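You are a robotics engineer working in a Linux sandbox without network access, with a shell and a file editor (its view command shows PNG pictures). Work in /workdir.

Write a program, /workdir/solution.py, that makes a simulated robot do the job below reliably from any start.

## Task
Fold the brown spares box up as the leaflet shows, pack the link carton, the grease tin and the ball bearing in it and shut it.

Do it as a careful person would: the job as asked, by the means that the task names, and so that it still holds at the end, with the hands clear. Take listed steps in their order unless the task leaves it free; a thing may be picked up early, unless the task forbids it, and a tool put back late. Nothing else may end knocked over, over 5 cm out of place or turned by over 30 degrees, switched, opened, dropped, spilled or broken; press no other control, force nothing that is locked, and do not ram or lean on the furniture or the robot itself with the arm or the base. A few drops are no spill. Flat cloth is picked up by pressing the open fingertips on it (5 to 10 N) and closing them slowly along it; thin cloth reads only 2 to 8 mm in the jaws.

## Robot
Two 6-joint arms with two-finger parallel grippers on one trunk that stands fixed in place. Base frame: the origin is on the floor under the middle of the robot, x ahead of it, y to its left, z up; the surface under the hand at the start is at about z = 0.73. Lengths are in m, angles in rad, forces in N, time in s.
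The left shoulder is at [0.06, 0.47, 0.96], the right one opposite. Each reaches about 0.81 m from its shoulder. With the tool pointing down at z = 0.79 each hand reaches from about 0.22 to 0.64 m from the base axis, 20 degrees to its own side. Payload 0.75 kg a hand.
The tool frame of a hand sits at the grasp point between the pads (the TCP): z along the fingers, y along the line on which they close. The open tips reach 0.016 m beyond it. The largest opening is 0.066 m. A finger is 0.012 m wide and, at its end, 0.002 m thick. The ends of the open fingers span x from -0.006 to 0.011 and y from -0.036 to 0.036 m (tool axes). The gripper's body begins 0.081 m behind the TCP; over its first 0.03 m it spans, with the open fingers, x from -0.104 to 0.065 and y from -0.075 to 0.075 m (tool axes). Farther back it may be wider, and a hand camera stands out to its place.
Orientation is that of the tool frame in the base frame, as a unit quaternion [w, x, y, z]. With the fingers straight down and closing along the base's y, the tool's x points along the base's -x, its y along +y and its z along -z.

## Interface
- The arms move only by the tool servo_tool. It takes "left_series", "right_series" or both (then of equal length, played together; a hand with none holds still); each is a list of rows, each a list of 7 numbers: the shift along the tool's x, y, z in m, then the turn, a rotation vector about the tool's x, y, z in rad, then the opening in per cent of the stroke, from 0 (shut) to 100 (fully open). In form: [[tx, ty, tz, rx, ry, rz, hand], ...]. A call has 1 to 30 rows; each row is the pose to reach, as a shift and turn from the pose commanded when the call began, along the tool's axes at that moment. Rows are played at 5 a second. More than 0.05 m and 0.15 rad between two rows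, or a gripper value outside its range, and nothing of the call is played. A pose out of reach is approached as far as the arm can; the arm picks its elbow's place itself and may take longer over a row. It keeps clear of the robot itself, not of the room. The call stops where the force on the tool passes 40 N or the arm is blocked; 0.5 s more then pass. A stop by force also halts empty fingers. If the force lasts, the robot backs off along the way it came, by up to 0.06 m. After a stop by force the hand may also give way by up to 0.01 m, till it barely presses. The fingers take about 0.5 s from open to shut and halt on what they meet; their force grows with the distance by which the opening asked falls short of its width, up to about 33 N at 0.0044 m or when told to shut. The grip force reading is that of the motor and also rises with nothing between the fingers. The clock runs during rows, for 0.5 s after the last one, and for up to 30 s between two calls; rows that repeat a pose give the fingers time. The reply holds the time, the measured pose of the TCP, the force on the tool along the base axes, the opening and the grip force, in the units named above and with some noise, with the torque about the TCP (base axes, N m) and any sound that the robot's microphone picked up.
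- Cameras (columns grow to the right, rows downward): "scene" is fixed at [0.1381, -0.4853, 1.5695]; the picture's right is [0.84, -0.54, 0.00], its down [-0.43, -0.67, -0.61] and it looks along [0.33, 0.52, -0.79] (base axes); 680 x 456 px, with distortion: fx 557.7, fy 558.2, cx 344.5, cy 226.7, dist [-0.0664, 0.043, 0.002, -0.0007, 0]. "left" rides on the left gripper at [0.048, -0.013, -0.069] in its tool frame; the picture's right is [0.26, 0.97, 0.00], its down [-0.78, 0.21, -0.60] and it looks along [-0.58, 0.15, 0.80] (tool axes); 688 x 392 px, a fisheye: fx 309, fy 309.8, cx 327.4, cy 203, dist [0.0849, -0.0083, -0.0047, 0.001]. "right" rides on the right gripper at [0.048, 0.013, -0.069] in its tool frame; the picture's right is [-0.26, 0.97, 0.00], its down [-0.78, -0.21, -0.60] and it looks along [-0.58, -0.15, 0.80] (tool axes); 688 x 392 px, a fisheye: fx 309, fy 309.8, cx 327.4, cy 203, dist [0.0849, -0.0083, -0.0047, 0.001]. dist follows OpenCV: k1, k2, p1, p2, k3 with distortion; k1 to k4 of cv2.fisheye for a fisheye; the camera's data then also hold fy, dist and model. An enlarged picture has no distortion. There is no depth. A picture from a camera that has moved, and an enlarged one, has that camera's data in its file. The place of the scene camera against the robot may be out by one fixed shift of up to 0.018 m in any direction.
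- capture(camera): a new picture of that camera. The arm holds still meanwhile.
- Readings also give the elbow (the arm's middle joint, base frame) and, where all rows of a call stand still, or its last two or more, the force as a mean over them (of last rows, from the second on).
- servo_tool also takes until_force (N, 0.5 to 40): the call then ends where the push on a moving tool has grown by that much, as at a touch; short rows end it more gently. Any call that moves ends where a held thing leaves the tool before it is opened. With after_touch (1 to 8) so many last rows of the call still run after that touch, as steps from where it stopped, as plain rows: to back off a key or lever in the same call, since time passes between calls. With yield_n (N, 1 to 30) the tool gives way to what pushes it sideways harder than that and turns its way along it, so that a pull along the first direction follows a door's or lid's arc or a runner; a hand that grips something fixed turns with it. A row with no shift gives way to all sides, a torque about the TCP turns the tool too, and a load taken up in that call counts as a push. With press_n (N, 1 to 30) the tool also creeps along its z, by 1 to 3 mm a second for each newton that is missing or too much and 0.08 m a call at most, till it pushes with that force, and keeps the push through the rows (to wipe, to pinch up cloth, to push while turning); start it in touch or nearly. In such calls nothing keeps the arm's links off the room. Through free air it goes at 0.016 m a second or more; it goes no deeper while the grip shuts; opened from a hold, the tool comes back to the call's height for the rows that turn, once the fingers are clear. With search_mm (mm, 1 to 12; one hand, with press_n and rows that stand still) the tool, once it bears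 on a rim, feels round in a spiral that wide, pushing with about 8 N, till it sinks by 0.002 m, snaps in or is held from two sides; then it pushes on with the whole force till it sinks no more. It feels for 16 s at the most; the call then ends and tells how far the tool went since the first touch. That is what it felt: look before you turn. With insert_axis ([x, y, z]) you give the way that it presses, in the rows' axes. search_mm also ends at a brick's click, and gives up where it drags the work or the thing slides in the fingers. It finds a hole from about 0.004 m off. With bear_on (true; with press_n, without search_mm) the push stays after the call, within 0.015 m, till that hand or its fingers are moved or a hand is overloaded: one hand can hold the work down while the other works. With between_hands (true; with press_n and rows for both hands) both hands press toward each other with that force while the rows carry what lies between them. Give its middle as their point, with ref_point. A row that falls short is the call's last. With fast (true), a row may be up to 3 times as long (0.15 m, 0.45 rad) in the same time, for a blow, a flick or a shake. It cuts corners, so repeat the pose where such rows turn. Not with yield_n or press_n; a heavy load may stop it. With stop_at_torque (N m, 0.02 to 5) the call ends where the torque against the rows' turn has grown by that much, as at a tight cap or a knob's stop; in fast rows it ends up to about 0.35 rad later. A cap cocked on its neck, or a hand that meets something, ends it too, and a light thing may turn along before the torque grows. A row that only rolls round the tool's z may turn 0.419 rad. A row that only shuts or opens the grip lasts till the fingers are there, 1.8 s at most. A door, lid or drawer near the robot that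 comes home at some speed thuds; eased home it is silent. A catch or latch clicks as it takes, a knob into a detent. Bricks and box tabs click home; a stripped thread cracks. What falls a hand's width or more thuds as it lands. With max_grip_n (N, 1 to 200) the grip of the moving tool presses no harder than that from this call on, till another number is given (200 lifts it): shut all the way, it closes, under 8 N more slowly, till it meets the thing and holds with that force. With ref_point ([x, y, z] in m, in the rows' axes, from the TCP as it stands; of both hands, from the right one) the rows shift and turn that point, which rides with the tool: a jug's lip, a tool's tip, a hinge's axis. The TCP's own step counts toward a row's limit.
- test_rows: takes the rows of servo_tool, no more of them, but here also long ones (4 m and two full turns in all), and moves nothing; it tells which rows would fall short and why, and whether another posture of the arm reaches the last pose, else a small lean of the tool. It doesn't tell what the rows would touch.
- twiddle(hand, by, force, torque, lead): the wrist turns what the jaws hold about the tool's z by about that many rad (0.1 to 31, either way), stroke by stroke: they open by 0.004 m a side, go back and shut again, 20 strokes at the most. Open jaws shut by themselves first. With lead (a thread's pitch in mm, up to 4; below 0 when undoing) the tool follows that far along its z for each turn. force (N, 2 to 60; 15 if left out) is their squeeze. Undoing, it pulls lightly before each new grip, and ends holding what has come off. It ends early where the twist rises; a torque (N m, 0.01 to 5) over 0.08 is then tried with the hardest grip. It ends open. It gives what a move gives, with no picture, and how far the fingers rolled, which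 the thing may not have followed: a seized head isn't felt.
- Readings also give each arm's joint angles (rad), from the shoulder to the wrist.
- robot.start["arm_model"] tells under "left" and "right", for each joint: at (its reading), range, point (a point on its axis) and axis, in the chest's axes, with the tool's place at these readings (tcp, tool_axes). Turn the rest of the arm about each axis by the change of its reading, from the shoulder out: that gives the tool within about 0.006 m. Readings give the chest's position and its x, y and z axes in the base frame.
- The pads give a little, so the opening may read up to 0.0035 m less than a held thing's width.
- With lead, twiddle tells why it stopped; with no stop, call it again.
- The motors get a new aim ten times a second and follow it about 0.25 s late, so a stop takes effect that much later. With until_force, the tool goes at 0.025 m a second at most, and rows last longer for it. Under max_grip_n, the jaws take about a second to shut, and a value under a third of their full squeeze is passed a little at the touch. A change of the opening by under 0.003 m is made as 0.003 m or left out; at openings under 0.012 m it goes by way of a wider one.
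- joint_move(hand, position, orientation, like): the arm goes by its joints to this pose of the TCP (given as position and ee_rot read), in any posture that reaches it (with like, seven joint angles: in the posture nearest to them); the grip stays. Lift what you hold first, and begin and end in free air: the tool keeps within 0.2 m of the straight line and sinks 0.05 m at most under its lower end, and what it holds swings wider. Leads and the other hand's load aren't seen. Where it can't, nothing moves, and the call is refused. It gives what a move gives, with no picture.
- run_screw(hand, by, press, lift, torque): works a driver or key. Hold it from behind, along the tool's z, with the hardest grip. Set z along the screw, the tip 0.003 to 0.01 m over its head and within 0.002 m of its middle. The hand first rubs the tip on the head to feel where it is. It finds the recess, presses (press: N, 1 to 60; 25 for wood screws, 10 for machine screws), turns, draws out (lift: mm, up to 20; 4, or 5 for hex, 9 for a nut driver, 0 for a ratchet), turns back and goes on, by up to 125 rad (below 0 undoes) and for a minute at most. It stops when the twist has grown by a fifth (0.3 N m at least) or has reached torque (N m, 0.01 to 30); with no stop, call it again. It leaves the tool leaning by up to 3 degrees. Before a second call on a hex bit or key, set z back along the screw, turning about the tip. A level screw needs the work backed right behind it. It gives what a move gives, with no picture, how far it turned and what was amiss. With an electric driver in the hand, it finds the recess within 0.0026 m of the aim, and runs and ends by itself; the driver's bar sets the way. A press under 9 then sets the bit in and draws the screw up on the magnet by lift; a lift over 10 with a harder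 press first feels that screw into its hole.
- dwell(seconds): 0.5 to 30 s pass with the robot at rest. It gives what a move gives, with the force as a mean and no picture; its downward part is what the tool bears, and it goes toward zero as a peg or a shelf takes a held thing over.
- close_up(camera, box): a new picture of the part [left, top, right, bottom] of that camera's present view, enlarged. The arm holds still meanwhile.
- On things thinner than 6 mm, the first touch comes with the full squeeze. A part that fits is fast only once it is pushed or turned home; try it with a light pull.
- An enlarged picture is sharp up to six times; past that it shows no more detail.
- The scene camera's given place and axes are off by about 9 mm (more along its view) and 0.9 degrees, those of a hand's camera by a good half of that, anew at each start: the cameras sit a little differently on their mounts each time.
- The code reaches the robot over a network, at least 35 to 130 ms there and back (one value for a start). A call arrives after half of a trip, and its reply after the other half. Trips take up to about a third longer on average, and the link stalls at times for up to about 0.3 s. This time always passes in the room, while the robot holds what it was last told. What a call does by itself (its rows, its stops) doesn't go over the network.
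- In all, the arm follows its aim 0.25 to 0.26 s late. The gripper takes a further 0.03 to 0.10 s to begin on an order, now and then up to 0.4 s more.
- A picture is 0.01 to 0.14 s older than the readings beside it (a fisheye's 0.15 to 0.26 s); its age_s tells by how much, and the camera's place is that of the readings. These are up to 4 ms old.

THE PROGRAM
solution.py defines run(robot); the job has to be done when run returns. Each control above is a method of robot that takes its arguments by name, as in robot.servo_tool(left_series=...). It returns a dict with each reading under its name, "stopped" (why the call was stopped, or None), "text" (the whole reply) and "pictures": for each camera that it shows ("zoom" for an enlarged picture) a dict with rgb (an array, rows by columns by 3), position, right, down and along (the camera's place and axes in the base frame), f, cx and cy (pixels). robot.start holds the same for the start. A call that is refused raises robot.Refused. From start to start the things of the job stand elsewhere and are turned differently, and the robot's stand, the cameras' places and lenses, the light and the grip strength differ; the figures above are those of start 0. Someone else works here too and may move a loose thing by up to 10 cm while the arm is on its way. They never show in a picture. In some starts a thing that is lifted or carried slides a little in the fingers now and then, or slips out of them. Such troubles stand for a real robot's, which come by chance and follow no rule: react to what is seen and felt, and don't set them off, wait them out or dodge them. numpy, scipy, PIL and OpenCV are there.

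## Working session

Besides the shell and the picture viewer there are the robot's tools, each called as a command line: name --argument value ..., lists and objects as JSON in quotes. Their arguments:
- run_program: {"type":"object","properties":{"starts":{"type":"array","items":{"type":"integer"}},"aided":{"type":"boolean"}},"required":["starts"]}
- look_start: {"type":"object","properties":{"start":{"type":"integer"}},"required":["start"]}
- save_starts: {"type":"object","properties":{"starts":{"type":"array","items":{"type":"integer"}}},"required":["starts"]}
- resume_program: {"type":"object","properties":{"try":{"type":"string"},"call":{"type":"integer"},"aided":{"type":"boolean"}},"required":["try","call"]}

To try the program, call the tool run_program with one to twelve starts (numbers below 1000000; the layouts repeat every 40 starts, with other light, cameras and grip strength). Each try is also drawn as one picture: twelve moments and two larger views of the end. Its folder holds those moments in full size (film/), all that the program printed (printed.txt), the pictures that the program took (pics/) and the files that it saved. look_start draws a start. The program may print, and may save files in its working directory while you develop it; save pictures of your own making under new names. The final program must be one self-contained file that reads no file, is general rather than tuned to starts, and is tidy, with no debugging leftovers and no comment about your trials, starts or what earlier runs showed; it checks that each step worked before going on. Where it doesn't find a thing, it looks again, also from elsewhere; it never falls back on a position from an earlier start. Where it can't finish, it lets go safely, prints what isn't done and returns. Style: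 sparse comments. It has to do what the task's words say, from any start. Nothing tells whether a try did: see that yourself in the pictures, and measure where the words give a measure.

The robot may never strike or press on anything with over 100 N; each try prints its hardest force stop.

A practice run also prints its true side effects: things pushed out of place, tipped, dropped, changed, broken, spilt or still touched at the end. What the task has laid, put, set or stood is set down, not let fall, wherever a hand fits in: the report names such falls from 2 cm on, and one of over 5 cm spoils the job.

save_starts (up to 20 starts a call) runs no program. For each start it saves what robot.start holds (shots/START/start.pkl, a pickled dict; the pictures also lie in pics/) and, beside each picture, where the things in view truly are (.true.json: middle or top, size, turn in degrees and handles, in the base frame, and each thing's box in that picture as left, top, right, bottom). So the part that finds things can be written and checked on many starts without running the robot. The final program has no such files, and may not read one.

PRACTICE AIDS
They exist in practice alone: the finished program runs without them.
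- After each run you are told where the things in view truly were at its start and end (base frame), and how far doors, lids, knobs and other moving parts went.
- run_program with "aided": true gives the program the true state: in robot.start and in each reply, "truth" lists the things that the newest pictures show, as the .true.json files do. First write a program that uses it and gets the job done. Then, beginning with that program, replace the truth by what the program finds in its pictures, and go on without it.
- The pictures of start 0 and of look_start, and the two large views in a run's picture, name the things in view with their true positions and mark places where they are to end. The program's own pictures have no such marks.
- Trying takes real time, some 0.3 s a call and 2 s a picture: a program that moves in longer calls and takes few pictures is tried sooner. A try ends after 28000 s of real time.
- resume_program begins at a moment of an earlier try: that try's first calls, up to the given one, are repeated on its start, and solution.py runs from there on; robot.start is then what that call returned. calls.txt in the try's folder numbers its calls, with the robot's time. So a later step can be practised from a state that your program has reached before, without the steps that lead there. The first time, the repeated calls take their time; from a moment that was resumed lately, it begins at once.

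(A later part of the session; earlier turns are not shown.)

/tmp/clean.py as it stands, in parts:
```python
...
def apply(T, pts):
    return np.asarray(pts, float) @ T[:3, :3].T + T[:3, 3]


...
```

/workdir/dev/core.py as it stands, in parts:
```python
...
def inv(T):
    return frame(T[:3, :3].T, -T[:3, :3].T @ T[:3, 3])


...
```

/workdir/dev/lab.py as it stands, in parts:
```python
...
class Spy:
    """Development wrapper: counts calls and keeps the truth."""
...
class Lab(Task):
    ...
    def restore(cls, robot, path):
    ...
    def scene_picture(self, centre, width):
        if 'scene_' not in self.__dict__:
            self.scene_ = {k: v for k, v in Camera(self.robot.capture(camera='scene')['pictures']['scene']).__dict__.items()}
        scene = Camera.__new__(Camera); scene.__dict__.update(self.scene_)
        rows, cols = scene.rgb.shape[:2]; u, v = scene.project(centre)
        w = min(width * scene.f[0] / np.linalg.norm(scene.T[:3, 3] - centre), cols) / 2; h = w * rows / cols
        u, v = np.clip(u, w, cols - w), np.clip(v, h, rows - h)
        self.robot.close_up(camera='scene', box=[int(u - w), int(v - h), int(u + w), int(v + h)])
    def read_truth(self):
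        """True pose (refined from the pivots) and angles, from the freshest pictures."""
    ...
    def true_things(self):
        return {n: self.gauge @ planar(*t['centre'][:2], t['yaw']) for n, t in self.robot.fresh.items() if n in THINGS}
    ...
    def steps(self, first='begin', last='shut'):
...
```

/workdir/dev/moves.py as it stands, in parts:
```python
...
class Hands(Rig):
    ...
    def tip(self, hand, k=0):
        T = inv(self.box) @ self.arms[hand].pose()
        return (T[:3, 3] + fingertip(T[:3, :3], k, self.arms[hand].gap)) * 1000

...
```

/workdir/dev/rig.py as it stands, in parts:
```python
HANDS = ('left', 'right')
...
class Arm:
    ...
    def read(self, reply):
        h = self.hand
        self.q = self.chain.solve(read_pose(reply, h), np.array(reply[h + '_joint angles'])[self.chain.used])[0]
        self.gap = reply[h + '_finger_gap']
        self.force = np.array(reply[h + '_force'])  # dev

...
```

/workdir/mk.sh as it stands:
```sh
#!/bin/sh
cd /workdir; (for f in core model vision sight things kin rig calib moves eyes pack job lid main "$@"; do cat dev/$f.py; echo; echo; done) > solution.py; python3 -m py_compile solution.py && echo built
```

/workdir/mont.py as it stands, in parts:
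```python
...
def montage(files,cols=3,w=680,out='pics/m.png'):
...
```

View /workdir/pics/m.png

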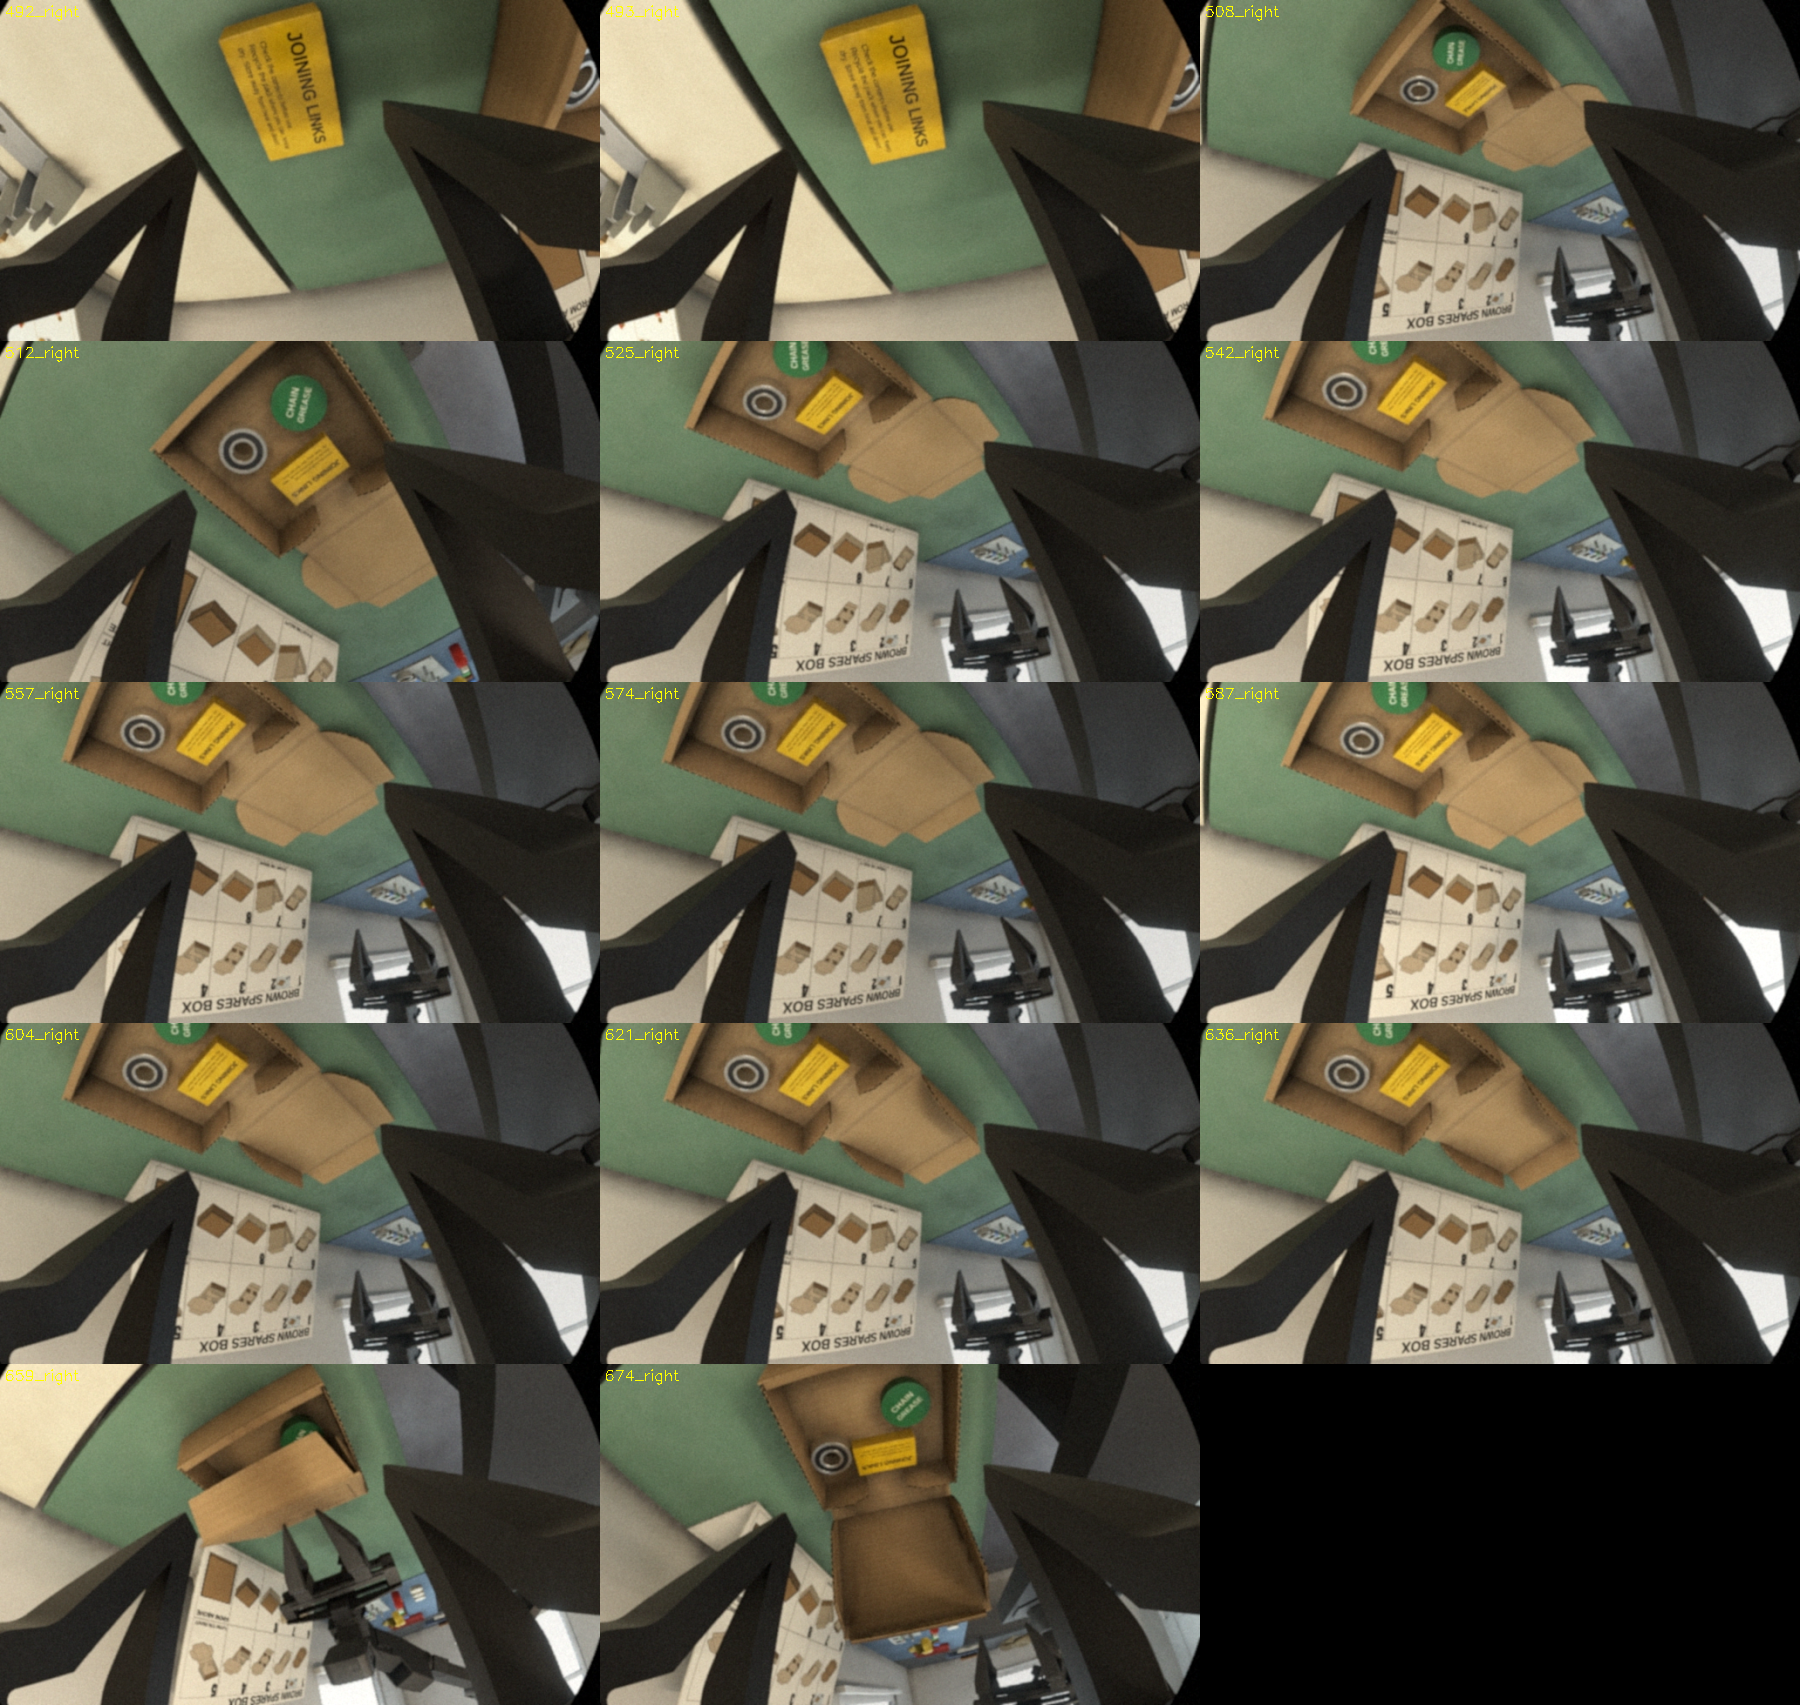

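```bash
cd /workdir; python3 -c "
from mont import montage
P='runs/105_start69/pics/'
montage([P+n+'.png' for n in '635_left 651_left 659_right 673_left 674_right 699_left'.split()],2,800)"; cat dev/pack.py dev/things.py
```

```text
def radius(name):
    return np.hypot(*THINGS[name]['size']) / 2 if name == CARTON else THINGS[name]['size'][0] / 2


def off_segment(p, a, b):
    t = np.clip((p - a) @ (b - a) / max((b - a) @ (b - a), 1e-9), 0, 1)
    return np.linalg.norm(p - a - np.multiply.outer(t, b - a), axis=-1)


def plan_rake(places, card, near, right):
    """The fewest straight slides, past the card and one another, that leave the things clear and in easy reach."""
    names, r = list(places), [radius(n) for n in places]
    far, row = min(0.575, near + 0.29), max(right + 0.034, -0.24)
    xs = np.linspace(max(near + 0.045, 0.3), far - 0.012, 5)
    spots = np.array([*places.values(), *[(x, row) for x in xs], *[(x, y) for x in xs[::2] for y in (-0.14, -0.07)], (far + 0.06, row)])

    def stowed(state):
        P = spots[list(state)]
        return all(P[i, 1] < max(row + 0.01, -0.205) and 0.275 < P[i, 0] < far and
                   all(np.linalg.norm(P[i] - P[j]) > r[i] + r[j] + 0.012 for j in range(i)) for i in range(len(P)))

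    def passes(a, b, points, room):
        return off_segment(points, spots[a], spots[b]).min() >= min(room + 0.012, np.linalg.norm(points - spots[a], axis=1).min() - 0.002)

    queue, seen = [(0.0, tuple(range(len(names))), ())], set()
    while queue:
        cost, state, moves = heapq.heappop(queue)
        if state in seen:
            continue
        seen.add(state)
        if stowed(state):
            return [(names[i], spots[b]) for i, b in moves]
        for i, a in enumerate(state):
            for b in range(len(names), len(spots)):
                after = state[:i] + (b,) + state[i + 1:]
                if after not in seen and passes(a, b, card, r[i]) and all(passes(a, b, spots[[c]], r[i] + r[j]) for j, c in enumerate(state) if j != i):
                    heapq.heappush(queue, (cost + 0.3 + np.linalg.norm(spots[a] - spots[b]), after, moves + ((i, b),)))
    return None


# Points on the table, and the right hand camera's offset from them.
OVERVIEWS = [((0.46, -0.22), (-0.06, -0.2, 0.31)), ((0.46, -0.24), (-0.18, -0.04, 0.28)), ((0.38, -0.04), (-0.1, -0.02, 0.3)),
             ((0.46, 0.0), (-0.06, -0.18, 0.29)), ((0.54, -0.04), (-0.18, -0.04, 0.28)), ((0.34, -0.08), (-0.1, -0.02, 0.3)),
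             ((0.54, -0.2), (-0.18, -0.04, 0.28)), ((0.38, -0.2), (0.0, -0.16, 0.28))]


class Packer(Eyes):
    def fingers_at(self, p, height, R):
        return frame(R, [*p[:2], TABLE + height] - fingertip(R, 0, 0))

    def overviews(self, views):
        """One picture after another, from those of these places that the right hand can reach."""
        for target, offset in views:
            T = watch_pose(self.arms['right'], np.r_[target, TABLE + HEIGHT], offset)
            if self.reaches('right', T):
                self.travel('right', T, STROKE, 0.13)
                self.robot.fresh = {}  # dev
                yield self.hand_picture('right')

    def find_things(self, names, inside=False):
        """Looks from one place after another till all these things have been seen."""
        into_box = [(apply(self.box, [x, 0, 0])[:2], (-0.04, -0.08, 0.25)) for x in (0, 0.05)]
        found = {}
        for cam in self.overviews(into_box + OVERVIEWS if inside else OVERVIEWS + into_box):
            found.update({n: T for n in names if n not in found and (T := find_thing(cam, n, *self.edges)) is not None})
            if len(found) == len(names):
                self.things.update(found)
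                return
        raise Trouble('cannot find the ' + ' or the '.join(n for n in names if n not in found))

    def hover(self, name, stance_for):
        """Brings the open fingers over a thing. Gives its place and the stance, or None if it has moved."""
        T, R = self.things[name], stance_for(self.things[name])
        height = 0.075 if np.abs(apply(inv(self.box), T[:3, 3])[:2]).max() < 0.15 and self.angles['front'] > 12 else HEIGHT + 0.04
        self.travel('right', self.fingers_at(T[:3, 3], height, R) @ frame(p=[0.012, 0, 0]), STROKE, 0.085)
        confirmed = np.linalg.norm(self.sought.get(name, 0) - T[:2, 3]) < 0.006
        self.sought[name] = T[:2, 3]
        for _ in range(2):
            seen = find_thing(self.hand_picture('right'), name, *self.edges)
            seen = T if seen is None and confirmed else seen
            if seen is None or np.linalg.norm((seen - T)[:2, 3]) > 0.012:
                return None
        return seen[:2, 3], stance_for(seen)

    def rake(self, name, goal):
        """Slides a thing over the table under two fingertips."""
        def tilted(T):
            close = np.cross(self.arms['right'].chain.shoulder - T[:3, 3], UP)
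            return stance(close, max(self.least_tilt('right', p + UP * HEIGHT, close) for p in (T[:3, 3], np.r_[goal, TABLE])))

        if found := self.hover(name, tilted):
            start, R = found
            C = self.press('right', self.fingers_at(start, HEIGHT, R), 5, 0.028)
            self.shove({'right': (frame(p=np.r_[goal - start, 0]) @ C, 6)})
            self.lift_off('right')

    def stow(self, names=tuple(THINGS)):
        """Slides the things out of the box's way and into easy reach."""
        for _ in range(10):
            self.find_things(names)
            card = apply(self.box, (placed_panels(np.eye(4), self.angles)[0, OWNER] @ SPOT[..., None])[:, :3, 0])[:, :2]
            plan = plan_rake({n: self.things[n][:2, 3] for n in names}, card, *self.edges)
            if not plan:
                return
            self.note(f'rake {plan[0][0]} {self.things[plan[0][0]][:2, 3].round(3)} {plan[0][1].round(2)}')
            self.attempt(self.rake, *plan[0])

    def holds(self, name):
        return abs(self.arms['right'].gap - THINGS[name]['size'][1]) < 0.005

    def carry(self, goal):
        """Takes what the right hand holds to a pose, just clear of the walls."""
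        up, over, close = (frame(T[:3, :3], [*T[:2, 3], goal[2, 3] + z]) for T, z in ((self.arms['right'].goal, 0.066), (goal, 0.066), (goal, 0.024)))
        self.move('right', up, over, step=0.015, turn=0.07, carrying=True)
        self.move('right', close, step=0.012, carrying=True)
        self.move('right', goal, step=0.006, hold=1, carrying=True)

    def put_in(self, name):
        arm, thing = self.arms['right'], THINGS[name]
        if found := self.hover(name, lambda T: stance(T[:3, 1] * np.sign(T[:3, 1] @ [-0.5, 0.87, 0]) if name == CARTON else AY, 12)):
            p, R = found
            source = self.fingers_at(p, 0.002, R)
            self.move('right', self.fingers_at(p, HEIGHT + 0.025, R))
            self.settle('right', self.fingers_at(p, HEIGHT + 0.008, R))
            self.move('right', source, step=0.008, hold=1)
            self.move('right', source, gap=0, hold=6, grip=thing['grip'])
            try:
                if self.holds(name):
                    if apply(inv(self.box), source[:3, 3])[1] < -0.135:
                        gate = self.at([thing['spot'][0], -142, 34], stance(AY, 12))
                        self.move('right', self.fingers_at(p, 0.034, R), gate, step=0.015, turn=0.07, carrying=True)
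                    self.carry(self.at([*thing['spot'], 4], stance(AY, 12)))
            except Trouble as trouble:
                self.note(f'CARRY {trouble}')
                if self.holds(name):
                    self.carry(source)
            self.move('right', arm.goal, gap=thing['size'][1] + 0.009, hold=2)
            self.move('right', self.above('right', arm.goal, 0.095), step=0.02)
def top_view(cam, image, x, y, height):
    """An image as it would lie on a level plane, at the points of a grid, and where the camera sees that plane."""
    uv = cam.project(np.stack([*np.meshgrid(x, y, indexing='ij'), np.full((len(x), len(y)), TABLE + height)], -1))
    return sample(image.astype(np.float32), uv), in_picture(cam, uv) & (sample(cam.hidden.astype(np.float32), uv) < 0.5)


def outlines(mask):
    return cv2.findContours(np.ascontiguousarray(mask, np.uint8), cv2.RETR_EXTERNAL, cv2.CHAIN_APPROX_SIMPLE)[0]


def filled(mask):
    mask = cv2.morphologyEx(np.ascontiguousarray(mask, np.uint8), cv2.MORPH_CLOSE, np.ones((3, 3)))
    return cv2.drawContours(mask, outlines(mask), -1, 1, cv2.FILLED)


def mean_over(image, area, weights=1):
    return cv2.filter2D(image.astype(np.float32), -1, (area * weights / area.sum()).astype(np.float32))


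def peak(score, x, y, least):
    i, j = np.unravel_index(score.argmax(), score.shape)
    return planar(x[i], y[j], 0) if score[i, j] > least else None


def find_bearing(cam, x, y):
    """Two bright rings with a dark one between them."""
    a, b, v = chroma(cam.rgb)
    grey = top_view(cam, np.clip(1.5 - np.hypot(a - 0.03, b) / 0.2, 0, 1), x, y, HEIGHT)[0]
    light, shown = top_view(cam, np.log(cam.rgb.mean(2) + 20), x, y, HEIGHT)
    r = np.hypot(*np.mgrid[-23:24, -23:24])
    ring = (r > 10) & (r < 23.2)
    steel = cv2.GaussianBlur(((r < 13) | (r > 20.3)).astype(np.float32), (0, 0), 1)
    steel -= steel[ring].mean()
    spread = np.sqrt(np.maximum(mean_over(light**2, ring) - mean_over(light, ring) ** 2, 0) + 0.003)
    score = mean_over(light, ring, steel) / spread / steel[ring].std()
    return peak(score * (mean_over(shown, ring) > 0.85) * (mean_over(grey, ring) > 0.4), x, y, 0.55)


def find_tin(cam, x, y):
    """A round rim about a green band, with print in the middle."""
    top, shown = top_view(cam, np.log(cam.rgb + 20), x, y, HEIGHT)
    gx, gy = np.gradient(cv2.GaussianBlur(top, (0, 0), 1), axis=(0, 1))
    steep = (gx**2 + gy**2).sum(-1) + 0.015**2
    u, v = np.mgrid[-27:28, -27:28]
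    r, phi = np.hypot(u, v), np.arctan2(v, u)
    rim = np.abs(r - 26) < 1
    score = mean_over((gx**2 - gy**2).sum(-1) / steep, rim, np.cos(2 * phi))
    score += mean_over(2 * (gx * gy).sum(-1) / steep, rim, np.sin(2 * phi))
    green = mean_over(top[..., 1] > top[..., 0] + 0.02, np.abs(r - 22) < 2) > 0.8
    printed = mean_over(np.sqrt(steep), r < 15) > 0.025
    return peak(score * green * printed * (mean_over(shown, rim) > 0.85), x, y, 0.62)


def find_carton(cam, x, y):
    """A yellow patch of the right size, perhaps with glare on it."""
    a, b, v = chroma(cam.rgb)
    table = card_mask(cam)[1] & ~cam.hidden
    a0, b0, v0 = (np.median(c[table]) for c in (a, b, v)) if table.any() else (-0.2, -0.2, 100)
    yellow = (b0 - b) * (a > min(a0 + 0.15, -0.02)) * (v > 0.2 * v0)
    glare = (a > min(a0 + 0.15, -0.01)) & (v > min(1.3 * v0, 215))
    plain = top_view(cam, yellow > 0.28, x, y, HEIGHT)[0]
    best, size = (6, None), np.array(THINGS[CARTON]['size']) * 1000
    for mask in [yellow > level for level in (0.28, 0.35, 0.45, 0.63)] + [(yellow > 0.28) | glare]:
        foot, top = (filled(np.multiply(*top_view(cam, mask, x, y, height)).T > 0.5) for height in (0.002, HEIGHT))
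        for outline in outlines(foot & top):
            (i, j), (length, width), yaw = cv2.minAreaRect(outline)
            miss = np.abs(np.sort([length, width])[::-1] + 1 - size).max()
            boxy = cv2.contourArea(outline) > 0.84 * length * width
            if miss < best[0] and boxy and plain[tuple(outline[:, 0].T)].mean() > 0.2:
                best = (miss, planar(x[0] + i / 1000, y[0] + j / 1000, yaw + 90 * (length < width)))
    return best[1]


def find_thing(cam, name, near, right):
    """Where a thing lies on the table, if the picture shows all of it."""
    find = {BEARING: find_bearing, TIN: find_tin, CARTON: find_carton}[name]
    return find(cam, np.arange(near - 0.03, near + 0.5, 0.001), np.arange(right - 0.03, 0.3, 0.001))
```

View /workdir/pics/m.png

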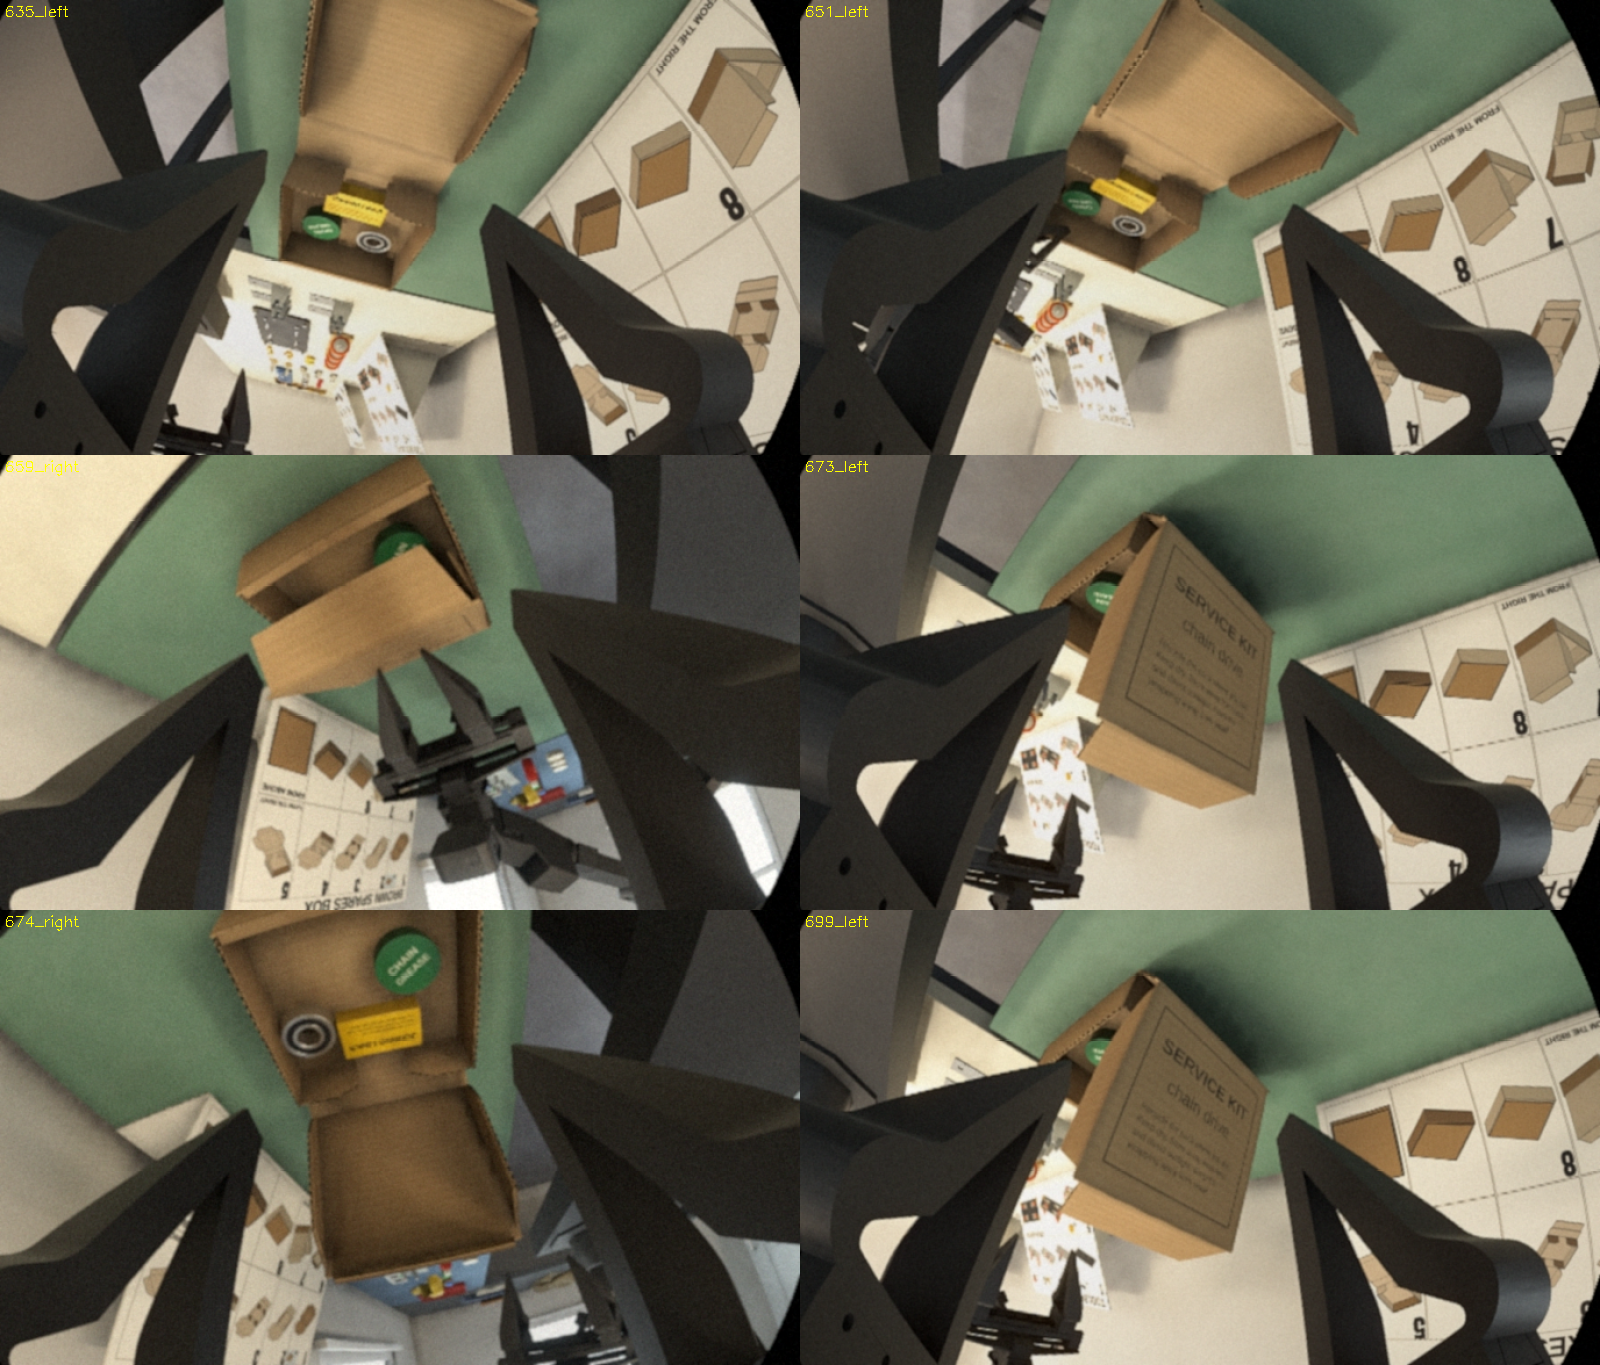

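```bash
cd /workdir; cat > dev/x.py <<'E'
def run(robot):
    t = robot.start['time']
    if t < 1: return Lab(Spy(robot)).steps()
    g = Lab.restore(robot, '/workdir/runs/106_start69/ck_shut.pkl')
    for a in g.arms.values(): a.read(robot.start)
    g.robot.fresh = {}; g.scene_picture(apply(g.box, [0, -0.03, 0.05]), 0.35)
    g.robot.capture(camera='right'); g.robot.capture(camera='left')
    B, A, missing, b = g.read_truth(); g.box = B
    print(t, robot.start['stopped'], 'box', b['centre'], b['yaw'], b['tilt'], {k: round(v, 1) for k, v in A.items() if k in ('back', 'lid', 'flap', 'wing-', 'wing+')}, {n: (apply(inv(B), T[:3, 3]) * 1000).round() for n, T in g.true_things().items()})
    for h in HANDS: print(h, g.tip(h, -1).round(1), g.tip(h, 1).round(1), g.arms[h].force, g.arms[h].gap)
E
./mk.sh lab x
```

```text
built
```

resume_program --try "105_start69" --call 595 --aided true

```text
start 69: the program ran to its end; ended at 1358 s after 3 calls; force stops 0; side effects: spares box lid is still touched; picture: runs/110_start69/film.png
truly, at the start (base frame, m): brown spares box middle [0.369, 0.122, 0.731], turned -13.0 degrees; link carton middle [0.433, -0.162, 0.739], turned 0.0 degrees; brown spares box inside top [0.369, 0.124, 0.733], turned -13.0 degrees; grease tin middle [0.458, -0.252, 0.739], turned -142.0 degrees; ball bearing middle [0.336, -0.221, 0.739], turned -155.0 degrees; brown spares box left front ear middle [0.241, 0.036, 0.731], turned to -0.0 degrees (shut 90.0, open 0.0); brown spares box left side middle [0.265, 0.145, 0.731], turned to -0.0 degrees (shut 90.0, open 0.0); brown spares box front wall middle [0.345, 0.013, 0.731], turned to -0.0 degrees (shut 90.0, open 0.0); brown spares box wall top middle [0.338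, -0.015, 0.731], turned to -0.0 degrees (shut 90.0, open 0.0); brown spares box inner wall middle [0.332, -0.042, 0.731], turned to 0.0 degrees (shut 90.0, open 0.0); brown spares box left back ear middle [0.29, 0.254, 0.731], turned to 0.0 degrees (shut 90.0, open 0.0); brown spares box back wall middle [0.394, 0.231, 0.731], turned to -0.0 degrees (shut 90.0, open 0.0); brown spares box right front ear middle [0.448, -0.011, 0.731], turned to -0.0 degrees (shut 90.0, open 0.0); brown spares box right side middle [0.473, 0.099, 0.731], turned to -0.0 degrees (shut 90.0, open 0.0); wheel fork middle [0.274, -0.437, 0.751], turned -92.0 degrees; wheel fork middle [0.404, -0.439, 0.751], turned -88.0 degrees
truly, at the end (base frame, m): brown spares box middle [0.4, -0.126, 0.731], turned -2.0 degrees; link carton middle [0.4, -0.086, 0.742], turned -2.0 degrees; grease tin middle [0.364, -0.146, 0.742], turned -144.0 degrees; ball bearing middle [0.435, -0.148, 0.742], turned -157.0 degrees; brown spares box left front ear middle [0.345, -0.207, 0.757], turned to 89.6 degrees (shut 90.0, open 0.0); brown spares box lid middle [0.402, -0.083, 0.851], turned to 31.5 degrees (shut 90.0, open 0.0); brown spares box wall top middle [0.398, -0.209, 0.782], turned to 89.0 degrees (shut 90.0, open 0.0); brown spares box inner wall middle [0.398, -0.205, 0.757], turned to 90.2 degrees (shut 90.0, open 0.0); brown spares box front wall middle [0.398, -0.212, 0.757], turned to 89.4 degrees (shut 90.0, open 0.0); brown spares box lid flap middle [0.4, -0.146, 0.917], turned to 65.0 degrees (shut 90.0, open 0.0); brown spares box left lid wing middle [0.326, -0.098, 0.843], turned to 95.3 degrees (shut 90.0, open 0.0); brown spares box right lid wing middle [0.476, -0.103, 0.843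], turned to 96.6 degrees (shut 90.0, open 0.0); brown spares box left side middle [0.319, -0.123, 0.757], turned to 89.5 degrees (shut 90.0, open 0.0); brown spares box back wall middle [0.403, -0.039, 0.757], turned to 90.5 degrees (shut 90.0, open 0.0); brown spares box left back ear middle [0.349, -0.041, 0.757], turned to 91.3 degrees (shut 90.0, open 0.0); brown spares box right back ear middle [0.457, -0.044, 0.757], turned to 90.6 degrees (shut 90.0, open 0.0)
truly, parts that move: brown spares box left front ear turns from 90 (shut) to 0 (open) degrees: -0 at the start, -67.7 to 140.1 on the way, 89.6 at the end; brown spares box left side turns from 90 (shut) to 0 (open) degrees: -0 at the start, -0 to 157.5 on the way, 89.5 at the end; brown spares box front wall turns from 90 (shut) to 0 (open) degrees: -0 at the start, -0.1 to 92.2 on the way, 89.4 at the end; brown spares box wall top turns from 90 (shut) to 0 (open) degrees: -0 at the start, -0 to 100.8 on the way, 89 at the end; brown spares box inner wall turns from 90 (shut) to 0 (open) degrees: 0 at the start, 0 to 110.3 on the way, 90.2 at the end; brown spares box left back ear turns from 90 (shut) to 0 (open) degrees: 0 at the start, -67.7 to 172 on the way, 91.3 at the end; brown spares box back wall turns from 90 (shut) to 0 (open) degrees: -0 at the start, -0.3 to 90.5 on the way, 90.5 at the end; brown spares box right front ear turns from 90 (shut) to 0 (open) degrees: -0 at the start, -70.7 to 139.2 on the way, 89.6 at the end
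1357.2 None box [0.4, -0.126, 0.731] -2.0 0 {'wing-': 95.3, 'flap': 65.0, 'lid': 31.5, 'back': 90.5, 'wing+': 96.6} {'link carton': array([-2., 39.,  0.]), 'grease tin': array([-36., -22.,   0.]), 'ball bearing': array([ 35., -21.,   0.])}
left [-22.6  30.3 141.8] [ 16.6  29.9 141.7] [-4.1  4.7  0.6] 0.0392
right [-34.3 -94.9  26.4] [-34.  -64.9  26.4] [ 1.1  0.9 -1.1] 0.03
```

resume_program --try "105_start69" --call 596 --aided true

```text
start 69: the program ran to its end; ended at 1359 s after 3 calls; force stops 0; side effects: spares box lid is still touched; picture: runs/111_start69/film.png
truly, at the start (base frame, m): brown spares box middle [0.369, 0.122, 0.731], turned -13.0 degrees; link carton middle [0.433, -0.162, 0.739], turned 0.0 degrees; brown spares box inside top [0.369, 0.124, 0.733], turned -13.0 degrees; grease tin middle [0.458, -0.252, 0.739], turned -142.0 degrees; ball bearing middle [0.336, -0.221, 0.739], turned -155.0 degrees; brown spares box left front ear middle [0.241, 0.036, 0.731], turned to -0.0 degrees (shut 90.0, open 0.0); brown spares box left side middle [0.265, 0.145, 0.731], turned to -0.0 degrees (shut 90.0, open 0.0); brown spares box front wall middle [0.345, 0.013, 0.731], turned to -0.0 degrees (shut 90.0, open 0.0); brown spares box wall top middle [0.338, -0.015, 0.731], turned to -0.0 degrees (shut 90.0, open 0.0); brown spares box inner wall middle [0.332, -0.042, 0.731], turned to 0.0 degrees (shut 90.0, open 0.0); brown spares box left back ear middle [0.29, 0.254, 0.731], turned to 0.0 degrees (shut 90.0, open 0.0); brown spares box back wall middle [0.394, 0.231, 0.731], turned to -0.0 degrees (shut 90.0, open 0.0); brown spares box right front ear middle [0.448, -0.011, 0.731], turned to -0.0 degrees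 (shut 90.0, open 0.0); brown spares box right side middle [0.473, 0.099, 0.731], turned to -0.0 degrees (shut 90.0, open 0.0); wheel fork middle [0.274, -0.437, 0.751], turned -92.0 degrees; wheel fork middle [0.404, -0.439, 0.751], turned -88.0 degrees
truly, at the end (base frame, m): brown spares box middle [0.4, -0.126, 0.731], turned -2.0 degrees; link carton middle [0.4, -0.086, 0.742], turned -2.0 degrees; grease tin middle [0.364, -0.146, 0.742], turned -145.0 degrees; ball bearing middle [0.435, -0.148, 0.742], turned -157.0 degrees; brown spares box lid middle [0.402, -0.083, 0.851], turned to 31.5 degrees (shut 90.0, open 0.0); brown spares box lid flap middle [0.4, -0.146, 0.917], turned to 65.0 degrees (shut 90.0, open 0.0); brown spares box left lid wing middle [0.326, -0.099, 0.843], turned to 95.3 degrees (shut 90.0, open 0.0); brown spares box right lid wing middle [0.476, -0.103, 0.843], turned to 96.6 degrees (shut 90.0, open 0.0); brown spares box left front ear middle [0.345, -0.207, 0.757], turned to 89.6 degrees (shut 90.0, open 0.0); brown spares box wall top middle [0.398, -0.209, 0.782], turned to 89.0 degrees (shut 90.0, open 0.0); brown spares box front wall middle [0.398, -0.213, 0.757], turned to 89.4 degrees (shut 90.0, open 0.0); brown spares box inner wall middle [0.398, -0.205, 0.757], turned to 90.2 degrees (shut 90.0, open 0.0); brown spares box back wall middle [0.403, -0.039, 0.757], turned to 90.5 degrees (shut 90.0, open 0.0); brown spares box left back ear middle [0.349, -0.042, 0.757], turned to 91.3 degrees (shut 90.0, open 0.0); brown spares box right back ear middle [0.457, -0.045, 0.757], turned to 90.6 degrees (shut 90.0, open 0.0); wheel fork middle [0.274, -0.437, 0.751], turned -92.0 degrees
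truly, parts that move: brown spares box left front ear turns from 90 (shut) to 0 (open) degrees: -0 at the start, -0 to 89.6 on the way, 89.6 at the end; brown spares box left side turns from 90 (shut) to 0 (open) degrees: -0 at the start, -0 to 89.5 on the way, 89.5 at the end; brown spares box front wall turns from 90 (shut) to 0 (open) degrees: -0 at the start, -0 to 89.4 on the way, 89.4 at the end; brown spares box wall top turns from 90 (shut) to 0 (open) degrees: -0 at the start, -0 to 89 on the way, 89 at the end; brown spares box inner wall turns from 90 (shut) to 0 (open) degrees: 0 at the start, 0 to 90.2 on the way, 90.2 at the end; brown spares box left back ear turns from 90 (shut) to 0 (open) degrees: 0 at the start, 0 to 91.3 on the way, 91.3 at the end; brown spares box back wall turns from 90 (shut) to 0 (open) degrees: -0 at the start, -0 to 90.5 on the way, 90.5 at the end; brown spares box right front ear turns from 90 (shut) to 0 (open) degrees: -0 at the start, -0 to -0 on the way, -0 at the end
1359.1 None box [0.4, -0.126, 0.731] -2.0 0 {'wing-': 95.3, 'flap': 65.0, 'lid': 31.5, 'back': 90.5, 'wing+': 96.6} {'link carton': array([-2., 40.,  0.]), 'grease tin': array([-36., -21.,   0.]), 'ball bearing': array([ 35., -21.,   0.])}
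left [-22.6  30.1 142. ] [ 16.6  29.7 141.9] [-3.8  4.3  0.6] 0.0392
right [ -61.3 -194.2   60.2] [ -60.7 -164.2   60.2] [ 1.4  1.5 -1.5] 0.03
```

resume_program --try "105_start69" --call 597 --aided true

```text
start 69: the program ran to its end; ended at 1362 s after 3 calls; force stops 0; side effects: spares box lid is still touched; picture: runs/112_start69/film.png
truly, at the start (base frame, m): brown spares box middle [0.369, 0.122, 0.731], turned -13.0 degrees; link carton middle [0.433, -0.162, 0.739], turned 0.0 degrees; brown spares box inside top [0.369, 0.124, 0.733], turned -13.0 degrees; grease tin middle [0.458, -0.252, 0.739], turned -142.0 degrees; ball bearing middle [0.336, -0.221, 0.739], turned -155.0 degrees; brown spares box left front ear middle [0.241, 0.036, 0.731], turned to -0.0 degrees (shut 90.0, open 0.0); brown spares box left side middle [0.265, 0.145, 0.731], turned to -0.0 degrees (shut 90.0, open 0.0); brown spares box front wall middle [0.345, 0.013, 0.731], turned to -0.0 degrees (shut 90.0, open 0.0); brown spares box wall top middle [0.338, -0.015, 0.731], turned to -0.0 degrees (shut 90.0, open 0.0); brown spares box inner wall middle [0.332, -0.042, 0.731], turned to 0.0 degrees (shut 90.0, open 0.0); brown spares box left back ear middle [0.29, 0.254, 0.731], turned to 0.0 degrees (shut 90.0, open 0.0); brown spares box back wall middle [0.394, 0.231, 0.731], turned to -0.0 degrees (shut 90.0, open 0.0); brown spares box right front ear middle [0.448, -0.011, 0.731], turned to -0.0 degrees (shut 90.0, open 0.0); brown spares box right side middle [0.473, 0.099, 0.731], turned to -0.0 degrees (shut 90.0, open 0.0); wheel fork middle [0.274, -0.437, 0.751], turned -92.0 degrees; wheel fork middle [0.404, -0.439, 0.751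], turned -88.0 degrees
truly, at the end (base frame, m): brown spares box middle [0.397, -0.137, 0.731], turned -4.0 degrees; link carton middle [0.395, -0.09, 0.742], turned -5.0 degrees; grease tin middle [0.36, -0.149, 0.742], turned -146.0 degrees; ball bearing middle [0.455, -0.11, 0.742], turned -178.0 degrees; brown spares box lid middle [0.398, -0.121, 0.823], turned to 58.6 degrees (shut 90.0, open 0.0); brown spares box left lid wing middle [0.322, -0.128, 0.809], turned to 95.2 degrees (shut 90.0, open 0.0); brown spares box right lid wing middle [0.472, -0.139, 0.809], turned to 96.5 degrees (shut 90.0, open 0.0); brown spares box back wall middle [0.403, -0.051, 0.757], turned to 90.5 degrees (shut 90.0, open 0.0); brown spares box left front ear middle [0.339, -0.216, 0.757], turned to 89.6 degrees (shut 90.0, open 0.0); brown spares box wall top middle [0.391, -0.22, 0.782], turned to 89.0 degrees (shut 90.0, open 0.0); brown spares box left back ear middle [0.349, -0.051, 0.757], turned to 91.1 degrees (shut 90.0, open 0.0); brown spares box right back ear middle [0.457, -0.058, 0.757], turned to 90.5 degrees (shut 90.0, open 0.0); brown spares box front wall middle [0.391, -0.224, 0.757], turned to 89.4 degrees (shut 90.0, open 0.0); brown spares box left side middle [0.316, -0.131, 0.757], turned to 89.5 degrees (shut 90.0, open 0.0); brown spares box right side middle [0.479, -0.143, 0.757], turned to 89.3 degrees (shut 90.0, open 0.0); brown spares box inner wall middle [0.391, -0.216, 0.757], turned to 90.2 degrees (shut 90.0, open 0.0)
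truly, parts that move: brown spares box left front ear turns from 90 (shut) to 0 (open) degrees: -0 at the start, -0 to 89.6 on the way, 89.6 at the end; brown spares box left side turns from 90 (shut) to 0 (open) degrees: -0 at the start, -0 to 89.5 on the way, 89.5 at the end; brown spares box front wall turns from 90 (shut) to 0 (open) degrees: -0 at the start, -0 to 89.4 on the way, 89.4 at the end; brown spares box wall top turns from 90 (shut) to 0 (open) degrees: -0 at the start, -0 to 89 on the way, 89 at the end; brown spares box inner wall turns from 90 (shut) to 0 (open) degrees: 0 at the start, 0 to 90.2 on the way, 90.2 at the end; brown spares box left back ear turns from 90 (shut) to 0 (open) degrees: 0 at the start, 0 to 91.1 on the way, 91.1 at the end; brown spares box back wall turns from 90 (shut) to 0 (open) degrees: -0 at the start, -0 to 90.5 on the way, 90.5 at the end; brown spares box right front ear turns from 90 (shut) to 0 (open) degrees: -0 at the start, -0 to -0 on the way, -0 at the end
1361.3 None box [0.397, -0.137, 0.731] -4.0 0 {'wing-': 95.2, 'flap': 66.4, 'lid': 58.6, 'back': 90.5, 'wing+': 96.5} {'link carton': array([-5., 47.,  0.]), 'grease tin': array([-36., -15.,   0.]), 'ball bearing': array([56., 31.,  0.])}
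left [-21.7  16.2  94.3] [17.5 17.3 94.4] [-4.5  3.9  2.6] 0.0392
right [ -50.7 -185.2   60.7] [ -51.5 -155.2   60.7] [ 1.3  1.3 -1.9] 0.03
```

resume_program --try "105_start69" --call 598 --aided true

```text
start 69: the program ran to its end; ended at 1368 s after 3 calls; force stops 0; side effects: spares box lid is still touched; picture: runs/113_start69/film.png
truly, at the start (base frame, m): brown spares box middle [0.369, 0.122, 0.731], turned -13.0 degrees; link carton middle [0.433, -0.162, 0.739], turned 0.0 degrees; brown spares box inside top [0.369, 0.124, 0.733], turned -13.0 degrees; grease tin middle [0.458, -0.252, 0.739], turned -142.0 degrees; ball bearing middle [0.336, -0.221, 0.739], turned -155.0 degrees; brown spares box left front ear middle [0.241, 0.036, 0.731], turned to -0.0 degrees (shut 90.0, open 0.0); brown spares box left side middle [0.265, 0.145, 0.731], turned to -0.0 degrees (shut 90.0, open 0.0); brown spares box front wall middle [0.345, 0.013, 0.731], turned to -0.0 degrees (shut 90.0, open 0.0); brown spares box wall top middle [0.338, -0.015, 0.731], turned to -0.0 degrees (shut 90.0, open 0.0); brown spares box inner wall middle [0.332, -0.042, 0.731], turned to 0.0 degrees (shut 90.0, open 0.0); brown spares box left back ear middle [0.29, 0.254, 0.731], turned to 0.0 degrees (shut 90.0, open 0.0); brown spares box back wall middle [0.394, 0.231, 0.731], turned to -0.0 degrees (shut 90.0, open 0.0); brown spares box right front ear middle [0.448, -0.011, 0.731], turned to -0.0 degrees (shut 90.0, open 0.0); brown spares box right side middle [0.473, 0.099, 0.731], turned to -0.0 degrees (shut 90.0, open 0.0); wheel fork middle [0.274, -0.437, 0.751], turned -92.0 degrees; wheel fork middle [0.404, -0.439, 0.751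], turned -88.0 degrees
truly, at the end (base frame, m): brown spares box middle [0.397, -0.137, 0.731], turned -4.0 degrees; grease tin middle [0.36, -0.149, 0.742], turned -146.0 degrees; brown spares box lid middle [0.398, -0.121, 0.823], turned to 59.1 degrees (shut 90.0, open 0.0); brown spares box left lid wing middle [0.322, -0.128, 0.808], turned to 95.2 degrees (shut 90.0, open 0.0); brown spares box right lid wing middle [0.472, -0.139, 0.808], turned to 96.5 degrees (shut 90.0, open 0.0); brown spares box lid flap middle [0.392, -0.208, 0.852], turned to 64.9 degrees (shut 90.0, open 0.0); brown spares box back wall middle [0.403, -0.051, 0.757], turned to 90.5 degrees (shut 90.0, open 0.0); brown spares box left back ear middle [0.349, -0.051, 0.757], turned to 91.1 degrees (shut 90.0, open 0.0); brown spares box left side middle [0.316, -0.131, 0.757], turned to 89.5 degrees (shut 90.0, open 0.0); brown spares box right side middle [0.479, -0.143, 0.757], turned to 89.3 degrees (shut 90.0, open 0.0); brown spares box wall top middle [0.391, -0.22, 0.782], turned to 89.0 degrees (shut 90.0, open 0.0); brown spares box front wall middle [0.391, -0.224, 0.757], turned to 89.4 degrees (shut 90.0, open 0.0); wheel fork middle [0.274, -0.437, 0.751], turned -92.0 degrees; wheel fork middle [0.404, -0.439, 0.751], turned -88.0 degrees; wheel fork middle [0.274, -0.511, 0.751], turned -87.0 degrees; wheel fork middle [0.404, -0.508, 0.751], turned -93.0 degrees
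truly, parts that move: brown spares box left front ear turns from 90 (shut) to 0 (open) degrees: -0 at the start, -0 to 89.6 on the way, 89.6 at the end; brown spares box left side turns from 90 (shut) to 0 (open) degrees: -0 at the start, -0 to 89.5 on the way, 89.5 at the end; brown spares box front wall turns from 90 (shut) to 0 (open) degrees: -0 at the start, -0 to 89.4 on the way, 89.4 at the end; brown spares box wall top turns from 90 (shut) to 0 (open) degrees: -0 at the start, -0 to 89 on the way, 89 at the end; brown spares box inner wall turns from 90 (shut) to 0 (open) degrees: 0 at the start, 0 to 90.2 on the way, 90.2 at the end; brown spares box left back ear turns from 90 (shut) to 0 (open) degrees: 0 at the start, 0 to 91.1 on the way, 91.1 at the end; brown spares box back wall turns from 90 (shut) to 0 (open) degrees: -0 at the start, -0 to 90.5 on the way, 90.5 at the end; brown spares box right front ear turns from 90 (shut) to 0 (open) degrees: -0 at the start, -0 to -0 on the way, -0 at the end
1368.0 None box [0.397, -0.137, 0.731] -4.0 0 {'wing-': 95.2, 'flap': 64.9, 'lid': 59.1, 'back': 90.5, 'wing+': 96.5} {'link carton': array([-5., 47.,  0.]), 'grease tin': array([-36., -15.,   0.]), 'ball bearing': array([56., 31.,  0.])}
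left [-21.7  16.   93.7] [17.5 17.  93.9] [-3.5  3.3  1.7] 0.0392
right [ -15.2 -161.4  209.6] [ -78.6 -145.6  213.9] [-2.  -0.8 -0.3] 0.0655
```

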